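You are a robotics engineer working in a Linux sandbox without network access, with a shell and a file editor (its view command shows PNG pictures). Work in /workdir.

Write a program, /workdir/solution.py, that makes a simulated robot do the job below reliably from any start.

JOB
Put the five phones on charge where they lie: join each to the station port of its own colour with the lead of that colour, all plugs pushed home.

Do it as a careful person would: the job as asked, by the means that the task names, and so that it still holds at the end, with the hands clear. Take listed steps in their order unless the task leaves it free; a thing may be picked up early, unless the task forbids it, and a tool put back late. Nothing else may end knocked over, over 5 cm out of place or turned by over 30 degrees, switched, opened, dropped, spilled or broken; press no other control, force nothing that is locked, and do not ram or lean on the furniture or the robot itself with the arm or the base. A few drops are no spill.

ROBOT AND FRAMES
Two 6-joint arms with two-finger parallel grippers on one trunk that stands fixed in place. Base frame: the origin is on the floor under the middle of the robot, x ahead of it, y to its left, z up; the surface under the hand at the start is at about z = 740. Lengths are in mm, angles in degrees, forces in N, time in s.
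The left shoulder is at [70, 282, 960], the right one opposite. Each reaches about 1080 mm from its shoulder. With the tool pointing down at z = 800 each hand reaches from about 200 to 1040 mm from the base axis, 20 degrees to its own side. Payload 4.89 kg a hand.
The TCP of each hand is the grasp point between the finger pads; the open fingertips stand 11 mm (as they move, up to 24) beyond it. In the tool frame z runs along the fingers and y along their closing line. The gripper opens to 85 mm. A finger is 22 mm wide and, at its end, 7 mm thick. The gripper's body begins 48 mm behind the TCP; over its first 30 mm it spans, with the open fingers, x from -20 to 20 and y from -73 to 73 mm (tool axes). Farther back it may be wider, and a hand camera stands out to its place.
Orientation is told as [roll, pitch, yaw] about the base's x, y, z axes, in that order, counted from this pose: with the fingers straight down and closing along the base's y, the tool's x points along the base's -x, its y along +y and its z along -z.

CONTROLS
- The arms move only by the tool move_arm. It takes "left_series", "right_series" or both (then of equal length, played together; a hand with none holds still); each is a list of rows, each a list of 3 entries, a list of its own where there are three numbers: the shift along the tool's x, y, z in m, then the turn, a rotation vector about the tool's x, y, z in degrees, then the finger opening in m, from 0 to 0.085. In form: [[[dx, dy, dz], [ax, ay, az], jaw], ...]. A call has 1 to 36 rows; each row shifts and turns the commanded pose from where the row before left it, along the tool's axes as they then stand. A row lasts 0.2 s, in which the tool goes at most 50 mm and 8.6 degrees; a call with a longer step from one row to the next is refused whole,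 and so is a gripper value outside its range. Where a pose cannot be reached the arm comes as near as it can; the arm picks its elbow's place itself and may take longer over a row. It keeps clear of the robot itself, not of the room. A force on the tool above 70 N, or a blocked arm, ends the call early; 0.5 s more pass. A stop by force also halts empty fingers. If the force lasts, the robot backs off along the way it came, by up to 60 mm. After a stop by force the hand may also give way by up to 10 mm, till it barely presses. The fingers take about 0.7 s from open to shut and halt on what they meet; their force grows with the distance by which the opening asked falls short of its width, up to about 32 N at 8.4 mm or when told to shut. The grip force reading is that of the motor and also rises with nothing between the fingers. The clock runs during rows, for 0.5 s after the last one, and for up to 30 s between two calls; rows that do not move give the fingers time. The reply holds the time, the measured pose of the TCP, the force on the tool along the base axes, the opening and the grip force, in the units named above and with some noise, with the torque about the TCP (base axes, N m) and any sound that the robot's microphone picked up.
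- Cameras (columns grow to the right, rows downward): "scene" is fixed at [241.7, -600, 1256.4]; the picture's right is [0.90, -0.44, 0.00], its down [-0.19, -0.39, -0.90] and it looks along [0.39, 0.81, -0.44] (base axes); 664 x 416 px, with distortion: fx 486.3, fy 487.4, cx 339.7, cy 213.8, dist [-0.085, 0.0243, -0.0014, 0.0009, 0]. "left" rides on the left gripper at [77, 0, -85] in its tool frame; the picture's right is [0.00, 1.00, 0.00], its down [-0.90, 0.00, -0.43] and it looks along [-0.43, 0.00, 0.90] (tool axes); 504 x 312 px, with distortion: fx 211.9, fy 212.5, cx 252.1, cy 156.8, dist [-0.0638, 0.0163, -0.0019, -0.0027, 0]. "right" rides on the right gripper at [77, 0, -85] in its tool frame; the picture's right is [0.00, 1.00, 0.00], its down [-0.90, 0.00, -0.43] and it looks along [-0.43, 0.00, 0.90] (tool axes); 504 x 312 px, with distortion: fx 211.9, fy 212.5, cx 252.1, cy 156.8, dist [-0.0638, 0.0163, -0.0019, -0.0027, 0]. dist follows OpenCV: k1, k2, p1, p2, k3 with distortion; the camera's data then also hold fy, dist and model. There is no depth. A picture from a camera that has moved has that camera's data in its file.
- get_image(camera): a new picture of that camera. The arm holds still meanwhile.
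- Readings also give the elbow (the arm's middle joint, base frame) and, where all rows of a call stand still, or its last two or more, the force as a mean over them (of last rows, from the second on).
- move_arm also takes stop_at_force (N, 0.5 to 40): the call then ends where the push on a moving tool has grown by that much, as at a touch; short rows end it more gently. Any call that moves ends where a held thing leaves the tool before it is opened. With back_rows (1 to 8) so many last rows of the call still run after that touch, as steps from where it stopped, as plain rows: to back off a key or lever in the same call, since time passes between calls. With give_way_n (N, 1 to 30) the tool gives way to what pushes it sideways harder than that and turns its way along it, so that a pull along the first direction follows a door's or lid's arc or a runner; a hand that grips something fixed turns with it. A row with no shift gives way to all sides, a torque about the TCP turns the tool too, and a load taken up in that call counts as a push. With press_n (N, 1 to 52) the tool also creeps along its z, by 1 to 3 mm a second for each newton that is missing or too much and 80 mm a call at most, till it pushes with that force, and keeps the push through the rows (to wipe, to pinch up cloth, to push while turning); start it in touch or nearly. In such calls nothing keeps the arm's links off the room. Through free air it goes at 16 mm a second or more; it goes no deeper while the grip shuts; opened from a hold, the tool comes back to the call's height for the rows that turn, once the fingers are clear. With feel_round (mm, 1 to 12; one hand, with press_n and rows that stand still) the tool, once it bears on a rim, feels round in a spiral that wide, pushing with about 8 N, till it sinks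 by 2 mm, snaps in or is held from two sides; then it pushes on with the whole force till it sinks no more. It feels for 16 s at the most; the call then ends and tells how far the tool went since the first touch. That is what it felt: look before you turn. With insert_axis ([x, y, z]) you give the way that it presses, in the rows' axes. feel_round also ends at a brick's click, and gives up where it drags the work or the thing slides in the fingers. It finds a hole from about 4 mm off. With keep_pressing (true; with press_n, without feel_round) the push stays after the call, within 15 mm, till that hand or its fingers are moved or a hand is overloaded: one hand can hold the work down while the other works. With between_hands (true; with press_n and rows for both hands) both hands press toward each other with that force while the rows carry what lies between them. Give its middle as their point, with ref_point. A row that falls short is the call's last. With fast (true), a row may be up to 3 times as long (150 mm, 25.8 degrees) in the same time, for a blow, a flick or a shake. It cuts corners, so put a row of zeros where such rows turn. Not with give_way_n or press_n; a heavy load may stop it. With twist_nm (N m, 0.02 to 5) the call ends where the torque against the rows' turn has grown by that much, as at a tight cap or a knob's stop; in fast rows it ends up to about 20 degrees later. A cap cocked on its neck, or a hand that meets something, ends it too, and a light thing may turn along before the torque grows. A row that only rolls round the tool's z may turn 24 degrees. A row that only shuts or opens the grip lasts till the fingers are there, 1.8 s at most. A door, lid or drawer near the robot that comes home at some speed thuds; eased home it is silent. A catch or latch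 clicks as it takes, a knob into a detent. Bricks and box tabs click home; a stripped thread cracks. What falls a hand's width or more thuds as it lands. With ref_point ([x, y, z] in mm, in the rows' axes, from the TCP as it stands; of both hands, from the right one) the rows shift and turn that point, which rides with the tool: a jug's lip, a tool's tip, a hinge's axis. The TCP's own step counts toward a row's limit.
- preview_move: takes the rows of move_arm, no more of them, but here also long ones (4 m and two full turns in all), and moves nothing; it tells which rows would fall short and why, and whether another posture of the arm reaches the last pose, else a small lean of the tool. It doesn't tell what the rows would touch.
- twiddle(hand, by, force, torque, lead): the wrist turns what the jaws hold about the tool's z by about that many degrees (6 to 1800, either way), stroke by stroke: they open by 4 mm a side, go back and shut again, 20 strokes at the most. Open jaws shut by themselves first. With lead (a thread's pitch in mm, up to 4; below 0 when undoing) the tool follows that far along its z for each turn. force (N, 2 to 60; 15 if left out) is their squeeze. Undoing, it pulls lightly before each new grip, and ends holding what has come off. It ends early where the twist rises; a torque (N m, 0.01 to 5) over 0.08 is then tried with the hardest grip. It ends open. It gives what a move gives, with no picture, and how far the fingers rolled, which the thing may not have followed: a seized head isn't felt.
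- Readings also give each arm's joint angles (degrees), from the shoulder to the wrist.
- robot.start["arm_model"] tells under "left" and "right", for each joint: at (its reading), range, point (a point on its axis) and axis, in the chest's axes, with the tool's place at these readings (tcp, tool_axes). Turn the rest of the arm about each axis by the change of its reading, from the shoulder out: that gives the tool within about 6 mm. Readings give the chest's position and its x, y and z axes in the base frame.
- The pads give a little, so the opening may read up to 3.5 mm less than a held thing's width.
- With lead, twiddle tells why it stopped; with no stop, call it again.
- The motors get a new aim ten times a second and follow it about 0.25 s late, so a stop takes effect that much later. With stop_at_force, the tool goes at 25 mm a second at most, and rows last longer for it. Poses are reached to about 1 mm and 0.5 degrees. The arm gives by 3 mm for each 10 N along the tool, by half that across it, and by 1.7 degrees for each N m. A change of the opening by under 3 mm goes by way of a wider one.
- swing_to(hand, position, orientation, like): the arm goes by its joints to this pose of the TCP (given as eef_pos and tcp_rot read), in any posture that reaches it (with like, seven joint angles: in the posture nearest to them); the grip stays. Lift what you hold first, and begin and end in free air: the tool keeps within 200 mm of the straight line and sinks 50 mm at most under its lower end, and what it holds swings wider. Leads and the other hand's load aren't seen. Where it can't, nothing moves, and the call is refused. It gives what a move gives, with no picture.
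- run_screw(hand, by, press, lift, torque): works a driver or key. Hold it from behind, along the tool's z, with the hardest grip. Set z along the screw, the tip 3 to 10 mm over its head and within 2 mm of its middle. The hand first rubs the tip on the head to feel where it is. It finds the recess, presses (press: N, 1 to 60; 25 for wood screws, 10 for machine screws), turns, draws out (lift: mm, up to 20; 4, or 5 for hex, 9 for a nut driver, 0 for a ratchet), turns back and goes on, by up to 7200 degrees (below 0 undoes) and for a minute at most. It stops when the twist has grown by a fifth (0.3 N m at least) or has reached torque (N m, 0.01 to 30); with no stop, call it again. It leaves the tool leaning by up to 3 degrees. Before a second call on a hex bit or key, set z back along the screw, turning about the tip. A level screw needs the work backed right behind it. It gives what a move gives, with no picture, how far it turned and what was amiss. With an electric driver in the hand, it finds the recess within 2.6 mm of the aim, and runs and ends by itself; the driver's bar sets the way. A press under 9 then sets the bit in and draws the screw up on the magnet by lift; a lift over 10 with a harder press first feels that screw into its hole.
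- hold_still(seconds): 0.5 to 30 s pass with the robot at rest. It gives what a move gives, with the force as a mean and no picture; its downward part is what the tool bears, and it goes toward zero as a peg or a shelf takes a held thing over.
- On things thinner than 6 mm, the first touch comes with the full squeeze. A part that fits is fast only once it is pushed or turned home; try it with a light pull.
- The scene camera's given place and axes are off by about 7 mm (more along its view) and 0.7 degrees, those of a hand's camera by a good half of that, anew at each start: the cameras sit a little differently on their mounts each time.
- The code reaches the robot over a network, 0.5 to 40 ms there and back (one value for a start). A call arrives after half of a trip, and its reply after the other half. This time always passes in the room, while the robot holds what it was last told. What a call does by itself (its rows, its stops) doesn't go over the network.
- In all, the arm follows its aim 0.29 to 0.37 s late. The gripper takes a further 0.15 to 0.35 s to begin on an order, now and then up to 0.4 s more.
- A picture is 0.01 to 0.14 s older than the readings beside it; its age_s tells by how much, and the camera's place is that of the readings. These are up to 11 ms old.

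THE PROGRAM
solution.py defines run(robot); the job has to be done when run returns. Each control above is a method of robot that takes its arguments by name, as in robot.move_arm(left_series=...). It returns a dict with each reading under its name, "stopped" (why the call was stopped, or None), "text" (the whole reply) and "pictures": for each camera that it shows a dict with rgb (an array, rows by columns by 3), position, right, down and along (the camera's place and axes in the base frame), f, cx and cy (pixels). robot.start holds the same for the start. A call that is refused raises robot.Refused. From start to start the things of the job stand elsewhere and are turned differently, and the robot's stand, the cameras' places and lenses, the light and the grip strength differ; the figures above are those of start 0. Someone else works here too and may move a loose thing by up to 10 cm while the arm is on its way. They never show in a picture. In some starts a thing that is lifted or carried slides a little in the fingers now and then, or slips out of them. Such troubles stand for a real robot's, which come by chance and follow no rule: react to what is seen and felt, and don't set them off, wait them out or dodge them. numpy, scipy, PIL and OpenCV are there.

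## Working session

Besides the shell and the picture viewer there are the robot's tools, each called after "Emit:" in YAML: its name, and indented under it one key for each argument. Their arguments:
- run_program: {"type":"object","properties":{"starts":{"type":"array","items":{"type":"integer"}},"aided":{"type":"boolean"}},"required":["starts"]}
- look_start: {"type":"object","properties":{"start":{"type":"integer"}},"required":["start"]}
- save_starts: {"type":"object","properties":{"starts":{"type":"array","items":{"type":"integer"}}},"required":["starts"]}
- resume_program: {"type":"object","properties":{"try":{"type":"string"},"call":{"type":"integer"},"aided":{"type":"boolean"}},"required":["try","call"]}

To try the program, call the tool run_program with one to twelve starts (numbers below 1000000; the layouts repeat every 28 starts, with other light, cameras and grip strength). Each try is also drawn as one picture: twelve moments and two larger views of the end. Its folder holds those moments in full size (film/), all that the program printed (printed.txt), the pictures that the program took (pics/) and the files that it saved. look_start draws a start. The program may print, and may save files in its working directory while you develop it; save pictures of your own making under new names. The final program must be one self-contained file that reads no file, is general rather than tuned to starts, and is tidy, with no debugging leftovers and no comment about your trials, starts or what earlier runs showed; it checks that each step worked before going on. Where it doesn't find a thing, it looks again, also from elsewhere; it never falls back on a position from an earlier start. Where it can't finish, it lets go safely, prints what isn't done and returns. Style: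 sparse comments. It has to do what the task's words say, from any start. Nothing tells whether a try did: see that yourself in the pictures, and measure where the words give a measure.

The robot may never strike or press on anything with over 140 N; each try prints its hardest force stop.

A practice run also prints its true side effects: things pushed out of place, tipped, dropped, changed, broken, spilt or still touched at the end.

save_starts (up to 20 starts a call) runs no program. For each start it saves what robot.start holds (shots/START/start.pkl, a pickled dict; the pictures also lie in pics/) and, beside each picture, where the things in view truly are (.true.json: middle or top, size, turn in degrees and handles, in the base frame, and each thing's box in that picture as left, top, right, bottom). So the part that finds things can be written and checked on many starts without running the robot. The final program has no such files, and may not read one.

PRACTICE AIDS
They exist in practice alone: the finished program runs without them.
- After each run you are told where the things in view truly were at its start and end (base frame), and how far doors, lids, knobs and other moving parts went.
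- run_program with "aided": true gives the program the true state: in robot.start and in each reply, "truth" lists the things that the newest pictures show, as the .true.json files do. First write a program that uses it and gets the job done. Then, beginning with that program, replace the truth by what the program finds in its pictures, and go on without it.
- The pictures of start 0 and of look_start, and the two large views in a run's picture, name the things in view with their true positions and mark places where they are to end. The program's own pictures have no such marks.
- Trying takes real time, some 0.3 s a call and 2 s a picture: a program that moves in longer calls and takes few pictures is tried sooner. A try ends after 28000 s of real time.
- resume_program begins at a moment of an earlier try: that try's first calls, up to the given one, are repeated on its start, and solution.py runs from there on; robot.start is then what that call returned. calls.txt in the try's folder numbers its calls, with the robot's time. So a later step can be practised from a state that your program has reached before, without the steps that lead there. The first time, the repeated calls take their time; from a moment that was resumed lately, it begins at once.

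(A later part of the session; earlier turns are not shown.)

Emit:
run_program:
  starts: [5600,5608,7000,7001,7002,7003,7004,7005,7006,7007,7008,7009]

```text
start 5600: the program ran to its end; ended at 527 s after 291 calls; force stops 0; side effects: none; picture: runs/025_start5600/film.png
truly, at the start (base frame, mm): red charging lead middle [566.0, 271.0, 742.0]; small red plug middle [627.0, 342.0, 744.0], turned -57.0 degrees; wide red plug middle [656.0, 296.0, 744.0], turned -57.0 degrees; green charging lead middle [565.0, 170.0, 742.0]; small green plug middle [656.0, 194.0, 744.0], turned -92.0 degrees; wide green plug middle [654.0, 140.0, 744.0], turned -92.0 degrees; yellow charging lead middle [609.0, 25.0, 742.0]; small yellow plug middle [668.0, 98.0, 744.0], turned -56.0 degrees; wide yellow plug middle [699.0, 53.0, 744.0], turned -57.0 degrees; orange charging lead middle [536.0, -16.0, 743.0]; small orange plug middle [628.0, -26.0, 745.0], turned -115.0 degrees; wide orange plug middle [610.0, -78.0, 744.0], turned -113.0 degrees; blue charging lead middle [567.0, -114.0, 742.0]; small blue plug middle [660.0, -128.0, 744.0], turned -115.0 degrees; wide blue plug middle [637.0, -177.0, 744.0], turned -115.0 degrees; red cased phone middle [788.0, 354.0, 809.0], turned -90.0 degrees
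truly, at the end (base frame, mm): red charging lead middle [626.0, 260.0, 773.0]; small red plug middle [698.0, 353.0, 809.0], turned -90.0 degrees; wide red plug middle [707.0, 168.0, 772.0], turned -90.0 degrees; green charging lead middle [617.0, 75.0, 768.0]; small green plug middle [698.0, 106.0, 809.0], turned -90.0 degrees; wide green plug middle [707.0, 44.0, 772.0], turned -90.0 degrees; yellow charging lead middle [627.0, 257.0, 768.0]; small yellow plug middle [698.0, 230.0, 809.0], turned -90.0 degrees; wide yellow plug middle [707.0, 292.0, 772.0], turned -90.0 degrees; orange charging lead middle [627.0, -111.0, 768.0]; small orange plug middle [698.0, -143.0, 808.0], turned -90.0 degrees; wide orange plug middle [707.0, -80.0, 772.0], turned -90.0 degrees; blue charging lead middle [626.0, -111.0, 772.0]; small blue plug middle [698.0, -18.0, 809.0], turned -90.0 degrees; wide blue plug middle [707.0, -204.0, 772.0], turned -90.0 degrees; purple phone body middle [613.0, -429.0, 754.0], turned -92.0 degrees
All five phones are on charge.

start 5608: the program ran to its end; ended at 553 s after 304 calls; force stops 0; side effects: none; picture: runs/025_start5608/film.png
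truly, at the start (base frame, mm): red charging lead middle [591.0, 325.0, 742.0]; small red plug middle [652.0, 396.0, 744.0], turned -56.0 degrees; wide red plug middle [680.0, 351.0, 744.0], turned -58.0 degrees; green charging lead middle [600.0, 273.0, 744.0]; small green plug middle [689.0, 293.0, 745.0], turned -96.0 degrees; wide green plug middle [690.0, 244.0, 744.0], turned -92.0 degrees; yellow charging lead middle [521.0, 140.0, 742.0]; small yellow plug middle [605.0, 182.0, 744.0], turned -80.0 degrees; wide yellow plug middle [614.0, 129.0, 744.0], turned -80.0 degrees; orange charging lead middle [533.0, -62.0, 743.0]; small orange plug middle [602.0, 2.0, 744.0], turned -63.0 degrees; wide orange plug middle [624.0, -44.0, 745.0], turned -62.0 degrees; blue charging lead middle [606.0, -106.0, 742.0]; small blue plug middle [695.0, -90.0, 744.0], turned -99.0 degrees; wide blue plug middle [695.0, -146.0, 744.0], turned -97.0 degrees; red cased phone middle [788.0, 404.0, 809.0], turned -90.0 degrees
truly, at the end (base frame, mm): red charging lead middle [626.0, 310.0, 773.0]; small red plug middle [699.0, 404.0, 809.0], turned -90.0 degrees; wide red plug middle [707.0, 218.0, 772.0], turned -90.0 degrees; green charging lead middle [617.0, 126.0, 767.0]; small green plug middle [698.0, 156.0, 808.0], turned -90.0 degrees; wide green plug middle [707.0, 94.0, 772.0], turned -90.0 degrees; yellow charging lead middle [627.0, 306.0, 768.0]; small yellow plug middle [698.0, 280.0, 809.0], turned -90.0 degrees; wide yellow plug middle [707.0, 341.0, 772.0], turned -89.0 degrees; orange charging lead middle [627.0, -63.0, 768.0]; small orange plug middle [698.0, -92.0, 809.0], turned -90.0 degrees; wide orange plug middle [707.0, -30.0, 772.0], turned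 -90.0 degrees; blue charging lead middle [626.0, -62.0, 773.0]; small blue plug middle [698.0, 32.0, 809.0], turned -90.0 degrees; wide blue plug middle [707.0, -154.0, 772.0], turned -90.0 degrees; purple phone body middle [613.0, -379.0, 754.0], turned -92.0 degrees
All five phones are on charge.

start 7000: the program ran to its end; ended at 536 s after 291 calls; force stops 0; side effects: none; picture: runs/025_start7000/film.png
truly, at the start (base frame, mm): red charging lead middle [566.0, 271.0, 742.0]; small red plug middle [627.0, 342.0, 744.0], turned -57.0 degrees; wide red plug middle [656.0, 296.0, 744.0], turned -57.0 degrees; green charging lead middle [565.0, 170.0, 742.0]; small green plug middle [656.0, 194.0, 744.0], turned -92.0 degrees; wide green plug middle [654.0, 140.0, 744.0], turned -92.0 degrees; yellow charging lead middle [609.0, 25.0, 742.0]; small yellow plug middle [668.0, 98.0, 744.0], turned -56.0 degrees; wide yellow plug middle [699.0, 53.0, 744.0], turned -57.0 degrees; orange charging lead middle [536.0, -16.0, 743.0]; small orange plug middle [628.0, -26.0, 745.0], turned -115.0 degrees; wide orange plug middle [610.0, -78.0, 744.0], turned -113.0 degrees; blue charging lead middle [567.0, -114.0, 742.0]; small blue plug middle [660.0, -128.0, 744.0], turned -115.0 degrees; wide blue plug middle [637.0, -177.0, 744.0], turned -115.0 degrees; orange cased phone middle [787.0, -142.0, 809.0], turned -90.0 degrees
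truly, at the end (base frame, mm): red charging lead middle [626.0, 260.0, 772.0]; small red plug middle [698.0, 354.0, 808.0], turned -90.0 degrees; wide red plug middle [707.0, 168.0, 772.0], turned -90.0 degrees; green charging lead middle [617.0, 74.0, 768.0]; small green plug middle [698.0, 105.0, 809.0], turned -90.0 degrees; wide green plug middle [707.0, 44.0, 772.0], turned -90.0 degrees; yellow charging lead middle [627.0, 258.0, 768.0]; small yellow plug middle [698.0, 230.0, 809.0], turned -90.0 degrees; wide yellow plug middle [707.0, 292.0, 772.0], turned -90.0 degrees; orange charging lead middle [627.0, -112.0, 769.0]; small orange plug middle [698.0, -142.0, 809.0], turned -90.0 degrees; wide orange plug middle [707.0, -80.0, 772.0], turned -90.0 degrees; blue charging lead middle [626.0, -111.0, 773.0]; small blue plug middle [698.0, -18.0, 809.0], turned -90.0 degrees; wide blue plug middle [707.0, -204.0, 772.0], turned -90.0 degrees; purple phone body middle [613.0, -429.0, 754.0], turned -92.0 degrees
All five phones are on charge.

start 7001: the program ran to its end; ended at 511 s after 289 calls; force stops 0; side effects: none; picture: runs/025_start7001/film.png
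truly, at the start (base frame, mm): red charging lead middle [672.0, 344.0, 742.0]; small red plug middle [762.0, 371.0, 744.0], turned -90.0 degrees; wide red plug middle [762.0, 317.0, 744.0], turned -90.0 degrees; green charging lead middle [687.0, 217.0, 742.0]; small green plug middle [775.0, 252.0, 744.0], turned -84.0 degrees; wide green plug middle [779.0, 198.0, 744.0], turned -84.0 degrees; yellow charging lead middle [654.0, 126.0, 742.0]; small yellow plug middle [748.0, 132.0, 744.0], turned -103.0 degrees; wide yellow plug middle [735.0, 79.0, 744.0], turned -103.0 degrees; orange charging lead middle [679.0, 6.0, 742.0]; small orange plug middle [770.0, -16.0, 744.0], turned -120.0 degrees; wide orange plug middle [743.0, -62.0, 744.0], turned -120.0 degrees; blue charging lead middle [711.0, -143.0, 742.0]; small blue plug middle [802.0, -168.0, 744.0], turned -122.0 degrees; wide blue plug middle [772.0, -214.0, 744.0], turned -122.0 degrees; red cased phone middle [888.0, 354.0, 809.0], turned -90.0 degrees
truly, at the end (base frame, mm): red charging lead middle [726.0, 260.0, 773.0]; small red plug middle [799.0, 354.0, 809.0], turned -90.0 degrees; wide red plug middle [807.0, 168.0, 772.0], turned -90.0 degrees; green charging lead middle [717.0, 76.0, 767.0]; small green plug middle [798.0, 106.0, 808.0], turned -90.0 degrees; wide green plug middle [807.0, 44.0, 772.0], turned -90.0 degrees; yellow charging lead middle [727.0, 258.0, 768.0]; small yellow plug middle [798.0, 230.0, 809.0], turned -90.0 degrees; wide yellow plug middle [807.0, 292.0, 772.0], turned -90.0 degrees; orange charging lead middle [727.0, -111.0, 769.0]; small orange plug middle [798.0, -142.0, 809.0], turned -90.0 degrees; wide orange plug middle [807.0, -80.0, 772.0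], turned -90.0 degrees; blue charging lead middle [726.0, -111.0, 772.0]; small blue plug middle [798.0, -18.0, 809.0], turned -90.0 degrees; wide blue plug middle [807.0, -204.0, 772.0], turned -90.0 degrees; purple phone body middle [713.0, -429.0, 754.0], turned -92.0 degrees
All five phones are on charge.

start 7002: the program ran to its end; ended at 557 s after 307 calls; force stops 0; side effects: none; picture: runs/025_start7002/film.png
truly, at the start (base frame, mm): red charging lead middle [669.0, 427.0, 742.0]; small red plug middle [762.0, 410.0, 744.0], turned -117.0 degrees; wide red plug middle [737.0, 362.0, 744.0], turned -117.0 degrees; green charging lead middle [657.0, 261.0, 742.0]; small green plug middle [747.0, 288.0, 744.0], turned -89.0 degrees; wide green plug middle [747.0, 234.0, 744.0], turned -89.0 degrees; yellow charging lead middle [700.0, 111.0, 742.0]; small yellow plug middle [778.0, 164.0, 744.0], turned -72.0 degrees; wide yellow plug middle [794.0, 112.0, 744.0], turned -72.0 degrees; orange charging lead middle [639.0, -24.0, 743.0]; small orange plug middle [718.0, 29.0, 744.0], turned -71.0 degrees; wide orange plug middle [725.0, -10.0, 745.0], turned -60.0 degrees; blue charging lead middle [703.0, -83.0, 744.0]; small blue plug middle [792.0, -73.0, 744.0], turned -103.0 degrees; wide blue plug middle [790.0, -129.0, 744.0], turned -102.0 degrees; red cased phone middle [888.0, 404.0, 809.0], turned -90.0 degrees
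truly, at the end (base frame, mm): red charging lead middle [726.0, 311.0, 773.0]; small red plug middle [799.0, 404.0, 809.0], turned -90.0 degrees; wide red plug middle [807.0, 218.0, 772.0], turned -90.0 degrees; green charging lead middle [717.0, 124.0, 767.0]; small green plug middle [798.0, 156.0, 809.0], turned -90.0 degrees; wide green plug middle [807.0, 94.0, 772.0], turned -90.0 degrees; yellow charging lead middle [727.0, 310.0, 769.0]; small yellow plug middle [798.0, 280.0, 809.0], turned -90.0 degrees; wide yellow plug middle [807.0, 342.0, 772.0], turned -90.0 degrees; orange charging lead middle [727.0, -62.0, 768.0]; small orange plug middle [798.0, -92.0, 809.0], turned -90.0 degrees; wide orange plug middle [807.0, -30.0, 772.0], turned -90.0 degrees; blue charging lead middle [726.0, -61.0, 772.0]; small blue plug middle [798.0, 32.0, 809.0], turned -90.0 degrees; purple phone body middle [713.0, -379.0, 754.0], turned -92.0 degrees; press pad middle [713.0, -531.0, 752.0], turned -88.0 degrees
All five phones are on charge.

start 7003: the program ran to its end; ended at 498 s after 280 calls; force stops 0; side effects: none; picture: runs/025_start7003/film.png
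truly, at the start (base frame, mm): red charging lead middle [686.0, 284.0, 742.0]; small red plug middle [753.0, 355.0, 744.0], turned -59.0 degrees; wide red plug middle [772.0, 306.0, 744.0], turned -59.0 degrees; green charging lead middle [675.0, 178.0, 742.0]; small green plug middle [757.0, 203.0, 744.0], turned -91.0 degrees; wide green plug middle [770.0, 172.0, 744.0], turned -83.0 degrees; yellow charging lead middle [692.0, 75.0, 742.0]; small yellow plug middle [786.0, 86.0, 744.0], turned -100.0 degrees; wide yellow plug middle [776.0, 33.0, 744.0], turned -100.0 degrees; orange charging lead middle [637.0, -55.0, 742.0]; small orange plug middle [723.0, -16.0, 744.0], turned -82.0 degrees; wide orange plug middle [730.0, -69.0, 744.0], turned -82.0 degrees; blue charging lead middle [674.0, -183.0, 742.0]; small blue plug middle [760.0, -147.0, 744.0], turned -84.0 degrees; wide blue plug middle [766.0, -201.0, 744.0], turned -84.0 degrees; red cased phone middle [888.0, 354.0, 809.0], turned -90.0 degrees
truly, at the end (base frame, mm): red charging lead middle [726.0, 260.0, 772.0]; small red plug middle [799.0, 354.0, 809.0], turned -90.0 degrees; wide red plug middle [807.0, 168.0, 772.0], turned -90.0 degrees; green charging lead middle [717.0, 75.0, 768.0]; small green plug middle [798.0, 105.0, 809.0], turned -90.0 degrees; wide green plug middle [807.0, 44.0, 772.0], turned -90.0 degrees; yellow charging lead middle [727.0, 261.0, 768.0]; small yellow plug middle [798.0, 229.0, 808.0], turned -90.0 degrees; wide yellow plug middle [807.0, 292.0, 772.0], turned -90.0 degrees; orange charging lead middle [727.0, -112.0, 769.0]; small orange plug middle [798.0, -142.0, 809.0], turned -90.0 degrees; wide orange plug middle [807.0, -80.0, 772.0],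 turned -90.0 degrees; blue charging lead middle [726.0, -112.0, 772.0]; small blue plug middle [798.0, -18.0, 809.0], turned -90.0 degrees; wide blue plug middle [807.0, -204.0, 772.0], turned -90.0 degrees; purple phone body middle [713.0, -429.0, 754.0], turned -92.0 degrees
All five phones are on charge.

start 7004: the program ran to its end; ended at 487 s after 265 calls; force stops 0; side effects: none; picture: runs/025_start7004/film.png
truly, at the start (base frame, mm): red charging lead middle [752.0, 441.0, 742.0]; small red plug middle [845.0, 426.0, 744.0], turned -116.0 degrees; wide red plug middle [821.0, 377.0, 744.0], turned -116.0 degrees; green charging lead middle [701.0, 264.0, 742.0]; small green plug middle [788.0, 301.0, 744.0], turned -84.0 degrees; wide green plug middle [793.0, 247.0, 744.0], turned -84.0 degrees; yellow charging lead middle [708.0, 150.0, 742.0]; small yellow plug middle [792.0, 173.0, 744.0], turned -79.0 degrees; wide yellow plug middle [802.0, 120.0, 744.0], turned -79.0 degrees; orange charging lead middle [670.0, 44.0, 742.0]; small orange plug middle [736.0, 108.0, 744.0], turned -61.0 degrees; wide orange plug middle [763.0, 66.0, 744.0], turned -64.0 degrees; blue charging lead middle [631.0, -87.0, 742.0]; small blue plug middle [699.0, -44.0, 744.0], turned -77.0 degrees; wide blue plug middle [729.0, -66.0, 744.0], turned -70.0 degrees; purple phone body middle [763.0, -329.0, 754.0], turned -92.0 degrees
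truly, at the end (base frame, mm): red charging lead middle [777.0, 361.0, 769.0]; small red plug middle [849.0, 454.0, 809.0], turned -90.0 degrees; wide red plug middle [857.0, 268.0, 771.0], turned -90.0 degrees; green charging lead middle [767.0, 175.0, 768.0]; small green plug middle [848.0, 206.0, 809.0], turned -90.0 degrees; wide green plug middle [857.0, 144.0, 772.0], turned -90.0 degrees; yellow charging lead middle [777.0, 368.0, 768.0]; small yellow plug middle [848.0, 330.0, 808.0], turned -90.0 degrees; wide yellow plug middle [857.0, 392.0, 772.0], turned -90.0 degrees; orange charging lead middle [777.0, -13.0, 768.0]; small orange plug middle [848.0, -42.0, 809.0], turned -90.0 degrees; wide orange plug middle [857.0, 20.0, 772.0], turned -90.0 degrees; blue charging lead middle [776.0, -12.0, 772.0]; small blue plug middle [848.0, 81.0, 809.0], turned -90.0 degrees; wide blue plug middle [857.0, -104.0, 772.0], turned -90.0 degrees; purple phone body middle [763.0, -329.0, 754.0], turned -92.0 degrees
All five phones are on charge.

start 7005: the program ran to its end; ended at 537 s after 295 calls; force stops 0; side effects: none; picture: runs/025_start7005/film.png
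truly, at the start (base frame, mm): red charging lead middle [600.0, 292.0, 742.0]; small red plug middle [683.0, 336.0, 744.0], turned -79.0 degrees; wide red plug middle [693.0, 283.0, 744.0], turned -79.0 degrees; green charging lead middle [638.0, 168.0, 742.0]; small green plug middle [729.0, 194.0, 744.0], turned -90.0 degrees; wide green plug middle [728.0, 140.0, 744.0], turned -90.0 degrees; yellow charging lead middle [575.0, 62.0, 742.0]; small yellow plug middle [655.0, 113.0, 744.0], turned -74.0 degrees; wide yellow plug middle [669.0, 61.0, 744.0], turned -74.0 degrees; orange charging lead middle [568.0, -8.0, 744.0]; small orange plug middle [660.0, -22.0, 744.0], turned -117.0 degrees; wide orange plug middle [639.0, -72.0, 744.0], turned -116.0 degrees; blue charging lead middle [634.0, -193.0, 742.0]; small blue plug middle [725.0, -167.0, 744.0], turned -90.0 degrees; wide blue plug middle [723.0, -221.0, 744.0], turned -90.0 degrees; yellow cased phone middle [838.0, 230.0, 809.0], turned -90.0 degrees
truly, at the end (base frame, mm): red charging lead middle [676.0, 260.0, 773.0]; small red plug middle [749.0, 354.0, 809.0], turned -90.0 degrees; wide red plug middle [757.0, 168.0, 772.0], turned -90.0 degrees; green charging lead middle [667.0, 74.0, 767.0]; small green plug middle [748.0, 106.0, 809.0], turned -90.0 degrees; wide green plug middle [757.0, 44.0, 771.0], turned -90.0 degrees; yellow charging lead middle [677.0, 260.0, 769.0]; small yellow plug middle [748.0, 230.0, 809.0], turned -90.0 degrees; wide yellow plug middle [757.0, 292.0, 772.0], turned -90.0 degrees; orange charging lead middle [677.0, -115.0, 767.0]; small orange plug middle [748.0, -142.0, 809.0], turned -90.0 degrees; wide orange plug middle [757.0, -81.0, 771.0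], turned -89.0 degrees; blue charging lead middle [676.0, -112.0, 772.0]; small blue plug middle [748.0, -18.0, 809.0], turned -90.0 degrees; wide blue plug middle [757.0, -204.0, 772.0], turned -90.0 degrees; purple phone body middle [663.0, -429.0, 754.0], turned -92.0 degrees
All five phones are on charge.

start 7006: the program ran to its end; ended at 495 s after 279 calls; force stops 0; side effects: none; picture: runs/025_start7006/film.png
truly, at the start (base frame, mm): red charging lead middle [639.0, 368.0, 742.0]; small red plug middle [731.0, 388.0, 744.0], turned -94.0 degrees; wide red plug middle [727.0, 334.0, 744.0], turned -94.0 degrees; green charging lead middle [609.0, 268.0, 742.0]; small green plug middle [702.0, 284.0, 744.0], turned -96.0 degrees; wide green plug middle [695.0, 231.0, 744.0], turned -96.0 degrees; yellow charging lead middle [605.0, 172.0, 742.0]; small yellow plug middle [697.0, 193.0, 744.0], turned -94.0 degrees; wide yellow plug middle [692.0, 139.0, 744.0], turned -94.0 degrees; orange charging lead middle [597.0, 8.0, 742.0]; small orange plug middle [691.0, 17.0, 744.0], turned -101.0 degrees; wide orange plug middle [680.0, -36.0, 744.0], turned -101.0 degrees; blue charging lead middle [607.0, -139.0, 742.0]; small blue plug middle [701.0, -140.0, 744.0], turned -107.0 degrees; wide blue plug middle [684.0, -192.0, 744.0], turned -107.0 degrees; orange cased phone middle [837.0, -92.0, 809.0], turned -90.0 degrees
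truly, at the end (base frame, mm): red charging lead middle [676.0, 310.0, 774.0]; small red plug middle [748.0, 404.0, 809.0], turned -90.0 degrees; wide red plug middle [757.0, 218.0, 772.0], turned -90.0 degrees; green charging lead middle [667.0, 126.0, 768.0]; wide green plug middle [757.0, 94.0, 772.0], turned -90.0 degrees; yellow charging lead middle [677.0, 304.0, 768.0]; small yellow plug middle [748.0, 280.0, 809.0], turned -90.0 degrees; wide yellow plug middle [757.0, 342.0, 772.0], turned -90.0 degrees; orange charging lead middle [677.0, -63.0, 768.0]; small orange plug middle [748.0, -92.0, 809.0], turned -90.0 degrees; wide orange plug middle [757.0, -30.0, 772.0], turned -90.0 degrees; blue charging lead middle [676.0, -62.0, 771.0]; small blue plug middle [748.0, 32.0, 808.0], turned -90.0 degrees; wide blue plug middle [757.0, -154.0, 772.0], turned -90.0 degrees; purple phone body middle [663.0, -379.0, 754.0], turned -92.0 degrees; press pad middle [663.0, -531.0, 752.0], turned -88.0 degrees
All five phones are on charge.

start 7007: the program ran to its end; ended at 517 s after 290 calls; force stops 0; side effects: none; picture: runs/025_start7007/film.png
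truly, at the start (base frame, mm): red charging lead middle [584.0, 362.0, 742.0]; small red plug middle [678.0, 353.0, 744.0], turned -112.0 degrees; wide red plug middle [657.0, 303.0, 744.0], turned -112.0 degrees; green charging lead middle [624.0, 163.0, 743.0]; small green plug middle [724.0, 200.0, 744.0], turned -78.0 degrees; wide green plug middle [704.0, 124.0, 745.0], turned -93.0 degrees; yellow charging lead middle [608.0, 79.0, 742.0]; small yellow plug middle [681.0, 145.0, 744.0], turned -64.0 degrees; wide yellow plug middle [698.0, 89.0, 744.0], turned -63.0 degrees; orange charging lead middle [555.0, 14.0, 743.0]; small orange plug middle [646.0, 13.0, 745.0], turned -107.0 degrees; wide orange plug middle [637.0, -32.0, 744.0], turned -105.0 degrees; blue charging lead middle [645.0, -84.0, 742.0]; small blue plug middle [741.0, -98.0, 744.0], turned -121.0 degrees; wide blue plug middle [712.0, -143.0, 744.0], turned -121.0 degrees; red cased phone middle [837.0, 354.0, 809.0], turned -90.0 degrees
truly, at the end (base frame, mm): red charging lead middle [676.0, 260.0, 772.0]; small red plug middle [748.0, 354.0, 809.0], turned -90.0 degrees; wide red plug middle [757.0, 168.0, 772.0], turned -90.0 degrees; green charging lead middle [667.0, 76.0, 768.0]; small green plug middle [748.0, 106.0, 809.0], turned -90.0 degrees; wide green plug middle [757.0, 44.0, 772.0], turned -90.0 degrees; yellow charging lead middle [677.0, 261.0, 769.0]; small yellow plug middle [748.0, 230.0, 809.0], turned -90.0 degrees; wide yellow plug middle [757.0, 292.0, 772.0], turned -90.0 degrees; orange charging lead middle [677.0, -111.0, 769.0]; small orange plug middle [748.0, -142.0, 809.0], turned -90.0 degrees; wide orange plug middle [757.0, -80.0, 772.0],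 turned -90.0 degrees; blue charging lead middle [676.0, -114.0, 772.0]; small blue plug middle [748.0, -18.0, 808.0], turned -90.0 degrees; wide blue plug middle [757.0, -204.0, 772.0], turned -90.0 degrees; purple phone body middle [663.0, -429.0, 754.0], turned -92.0 degrees
All five phones are on charge.

start 7008: the program ran to its end; ended at 556 s after 320 calls; force stops 0; side effects: none; picture: runs/025_start7008/film.png
truly, at the start (base frame, mm): red charging lead middle [591.0, 325.0, 742.0]; small red plug middle [652.0, 396.0, 744.0], turned -56.0 degrees; wide red plug middle [680.0, 351.0, 744.0], turned -58.0 degrees; green charging lead middle [600.0, 273.0, 744.0]; small green plug middle [689.0, 293.0, 745.0], turned -96.0 degrees; wide green plug middle [690.0, 244.0, 744.0], turned -92.0 degrees; yellow charging lead middle [521.0, 140.0, 742.0]; small yellow plug middle [605.0, 182.0, 744.0], turned -80.0 degrees; wide yellow plug middle [614.0, 129.0, 744.0], turned -80.0 degrees; orange charging lead middle [533.0, -62.0, 743.0]; small orange plug middle [602.0, 2.0, 744.0], turned -63.0 degrees; wide orange plug middle [624.0, -44.0, 745.0], turned -62.0 degrees; blue charging lead middle [606.0, -106.0, 742.0]; small blue plug middle [695.0, -90.0, 744.0], turned -99.0 degrees; wide blue plug middle [695.0, -146.0, 744.0], turned -97.0 degrees; orange cased phone middle [787.0, -92.0, 809.0], turned -90.0 degrees
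truly, at the end (base frame, mm): red charging lead middle [626.0, 310.0, 773.0]; small red plug middle [698.0, 403.0, 809.0], turned -90.0 degrees; wide red plug middle [707.0, 218.0, 772.0], turned -90.0 degrees; green charging lead middle [617.0, 126.0, 768.0]; small green plug middle [698.0, 156.0, 809.0], turned -90.0 degrees; wide green plug middle [707.0, 94.0, 772.0], turned -90.0 degrees; yellow charging lead middle [627.0, 307.0, 769.0]; small yellow plug middle [698.0, 280.0, 809.0], turned -90.0 degrees; wide yellow plug middle [707.0, 341.0, 772.0], turned -90.0 degrees; orange charging lead middle [627.0, -64.0, 768.0]; small orange plug middle [698.0, -93.0, 809.0], turned -90.0 degrees; wide orange plug middle [707.0, -31.0, 772.0], turned -90.0 degrees; blue charging lead middle [626.0, -62.0, 773.0]; small blue plug middle [698.0, 32.0, 809.0], turned -90.0 degrees; wide blue plug middle [707.0, -154.0, 772.0], turned -90.0 degrees; purple phone body middle [613.0, -379.0, 754.0], turned -92.0 degrees
All five phones are on charge.

start 7009: the program ran to its end; ended at 518 s after 294 calls; force stops 0; side effects: none; picture: runs/025_start7009/film.png
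truly, at the start (base frame, mm): red charging lead middle [617.0, 326.0, 742.0]; small red plug middle [712.0, 327.0, 744.0], turned -106.0 degrees; wide red plug middle [696.0, 275.0, 744.0], turned -106.0 degrees; green charging lead middle [575.0, 163.0, 742.0]; small green plug middle [660.0, 206.0, 744.0], turned -78.0 degrees; wide green plug middle [667.0, 152.0, 744.0], turned -79.0 degrees; yellow charging lead middle [654.0, 146.0, 744.0]; small yellow plug middle [739.0, 181.0, 744.0], turned -84.0 degrees; wide yellow plug middle [747.0, 129.0, 745.0], turned -85.0 degrees; orange charging lead middle [648.0, 96.0, 744.0]; small orange plug middle [740.0, 75.0, 744.0], turned -119.0 degrees; wide orange plug middle [713.0, 29.0, 744.0], turned -119.0 degrees; blue charging lead middle [619.0, -35.0, 742.0]; small blue plug middle [709.0, -62.0, 744.0], turned -123.0 degrees; wide blue plug middle [679.0, -107.0, 744.0], turned -123.0 degrees; red cased phone middle [838.0, 354.0, 809.0], turned -90.0 degrees
truly, at the end (base frame, mm): red charging lead middle [677.0, 261.0, 771.0]; small red plug middle [749.0, 354.0, 809.0], turned -90.0 degrees; wide red plug middle [757.0, 168.0, 772.0], turned -90.0 degrees; green charging lead middle [667.0, 76.0, 768.0]; small green plug middle [748.0, 106.0, 809.0], turned -90.0 degrees; wide green plug middle [757.0, 44.0, 772.0], turned -90.0 degrees; yellow charging lead middle [677.0, 261.0, 767.0]; small yellow plug middle [748.0, 230.0, 808.0], turned -91.0 degrees; wide yellow plug middle [757.0, 292.0, 772.0], turned -90.0 degrees; orange charging lead middle [677.0, -110.0, 769.0]; small orange plug middle [748.0, -142.0, 809.0], turned -90.0 degrees; wide orange plug middle [757.0, -80.0, 772.0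], turned -90.0 degrees; blue charging lead middle [676.0, -111.0, 773.0]; small blue plug middle [748.0, -18.0, 809.0], turned -90.0 degrees; wide blue plug middle [757.0, -204.0, 772.0], turned -90.0 degrees; purple phone body middle [663.0, -429.0, 754.0], turned -92.0 degrees
All five phones are on charge.
```

```bash
cd /workdir && cat slips.py; for r in 025_start7002 025_start7006; do ls runs/$r/pics/*.png | tail -5; done; python3 slips.py 025; cat mont.py
```

```text
import sys,glob,os
# After a grip, a lost hold shows as: carry call(s), then open (~1.4 s) and rise (~1.1 s) with no touch-down or push before.
for d in sorted(glob.glob(f'runs/{sys.argv[1]}_*')):
    rows=[l.split() for l in open(d+'/calls.txt') if l.strip() and l.split()[0].isdigit()]
    t=[float(r[1]) for r in rows]; k=[r[3] for r in rows]
    segs=[];cur=[];t0=0
    for i in range(len(rows)):
        if k[i]=='get_image':
            if cur: segs.append((t0,cur))
            cur=[];t0=t[i]
        else: cur.append(round(t[i]-(t[i-1] if i else 0),1))
    if cur: segs.append((t0,cur))
    odd=[(t0,s) for t0,s in segs if t0>50 and 4<=len(s)<=7]
    print(os.path.basename(d), len([1 for _,s in segs if len(s)>7]),'long;', ' '.join(f'{t0:.0f}:{s}' for t0,s in odd))
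runs/025_start7002/pics/340_right.png
runs/025_start7002/pics/343_right.png
runs/025_start7002/pics/346_left.png
runs/025_start7002/pics/348_left.png
runs/025_start7002/pics/350_left.png
runs/025_start7006/pics/311_right.png
runs/025_start7006/pics/313_right.png
runs/025_start7006/pics/317_left.png
runs/025_start7006/pics/319_left.png
runs/025_start7006/pics/321_left.png
025_start5600 12 long; 303:[2.4, 1.5, 0.9, 1.7]
025_start5608 12 long; 
025_start7000 12 long; 
025_start7001 11 long; 237:[2.5, 1.4, 1.0, 2.2] 364:[2.3, 1.8, 0.8, 1.6]
025_start7002 12 long; 145:[2.4, 1.5, 0.8, 1.7] 226:[2.4, 1.4, 0.9, 1.7] 270:[2.3, 1.7, 1.3, 2.3]
025_start7003 11 long; 353:[2.4, 1.8, 0.8, 1.6] 424:[2.4, 1.8, 0.8, 1.8]
025_start7004 11 long; 334:[2.4, 1.8, 0.9, 1.7]
025_start7005 12 long; 183:[2.3, 1.8, 0.8, 1.6] 351:[2.2, 1.8, 0.9, 1.8]
025_start7006 11 long; 369:[2.3, 1.8, 0.9, 1.7] 452:[2.3, 1.4, 0.9, 1.7]
025_start7007 11 long; 
025_start7008 12 long; 156:[2.3, 1.5, 0.7, 1.7] 201:[2.2, 1.8, 0.8, 1.8] 368:[2.3, 1.7, 0.8, 1.6] 514:[2.4, 1.7, 0.9, 1.8]
025_start7009 11 long; 
import sys,cv2,numpy as np,glob
def mont(files,out,cols=2,scale=2,crop=None):
    ims=[]
    for f in files:
        im=cv2.imread(f) if isinstance(f,str) else f
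        if crop: im=im[crop[1]:crop[3],crop[0]:crop[2]]
        im=cv2.resize(im,None,fx=scale,fy=scale,interpolation=cv2.INTER_CUBIC)
        if isinstance(f,str): cv2.putText(im,f.split('/')[-1],(5,18),0,0.6,(0,0,255),2)
        ims.append(im)
    h=max(i.shape[0] for i in ims); w=max(i.shape[1] for i in ims)
    ims=[np.pad(i,((0,h-i.shape[0]),(0,w-i.shape[1]),(0,0))) for i in ims]
    while len(ims)%cols: ims.append(np.zeros_like(ims[0]))
    cv2.imwrite(out,np.vstack([np.hstack(ims[i:i+cols]) for i in range(0,len(ims),cols)]))
if __name__=='__main__':
    mont(sys.argv[4:],sys.argv[1],int(sys.argv[2]),float(sys.argv[3]))
```

```bash
cd /workdir && python3 mont.py v/chk25.png 2 1.5 runs/025_start7002/pics/340_right.png runs/025_start7002/pics/343_right.png runs/025_start7006/pics/317_left.png runs/025_start7006/pics/319_left.png
```

```text
(no output)
```

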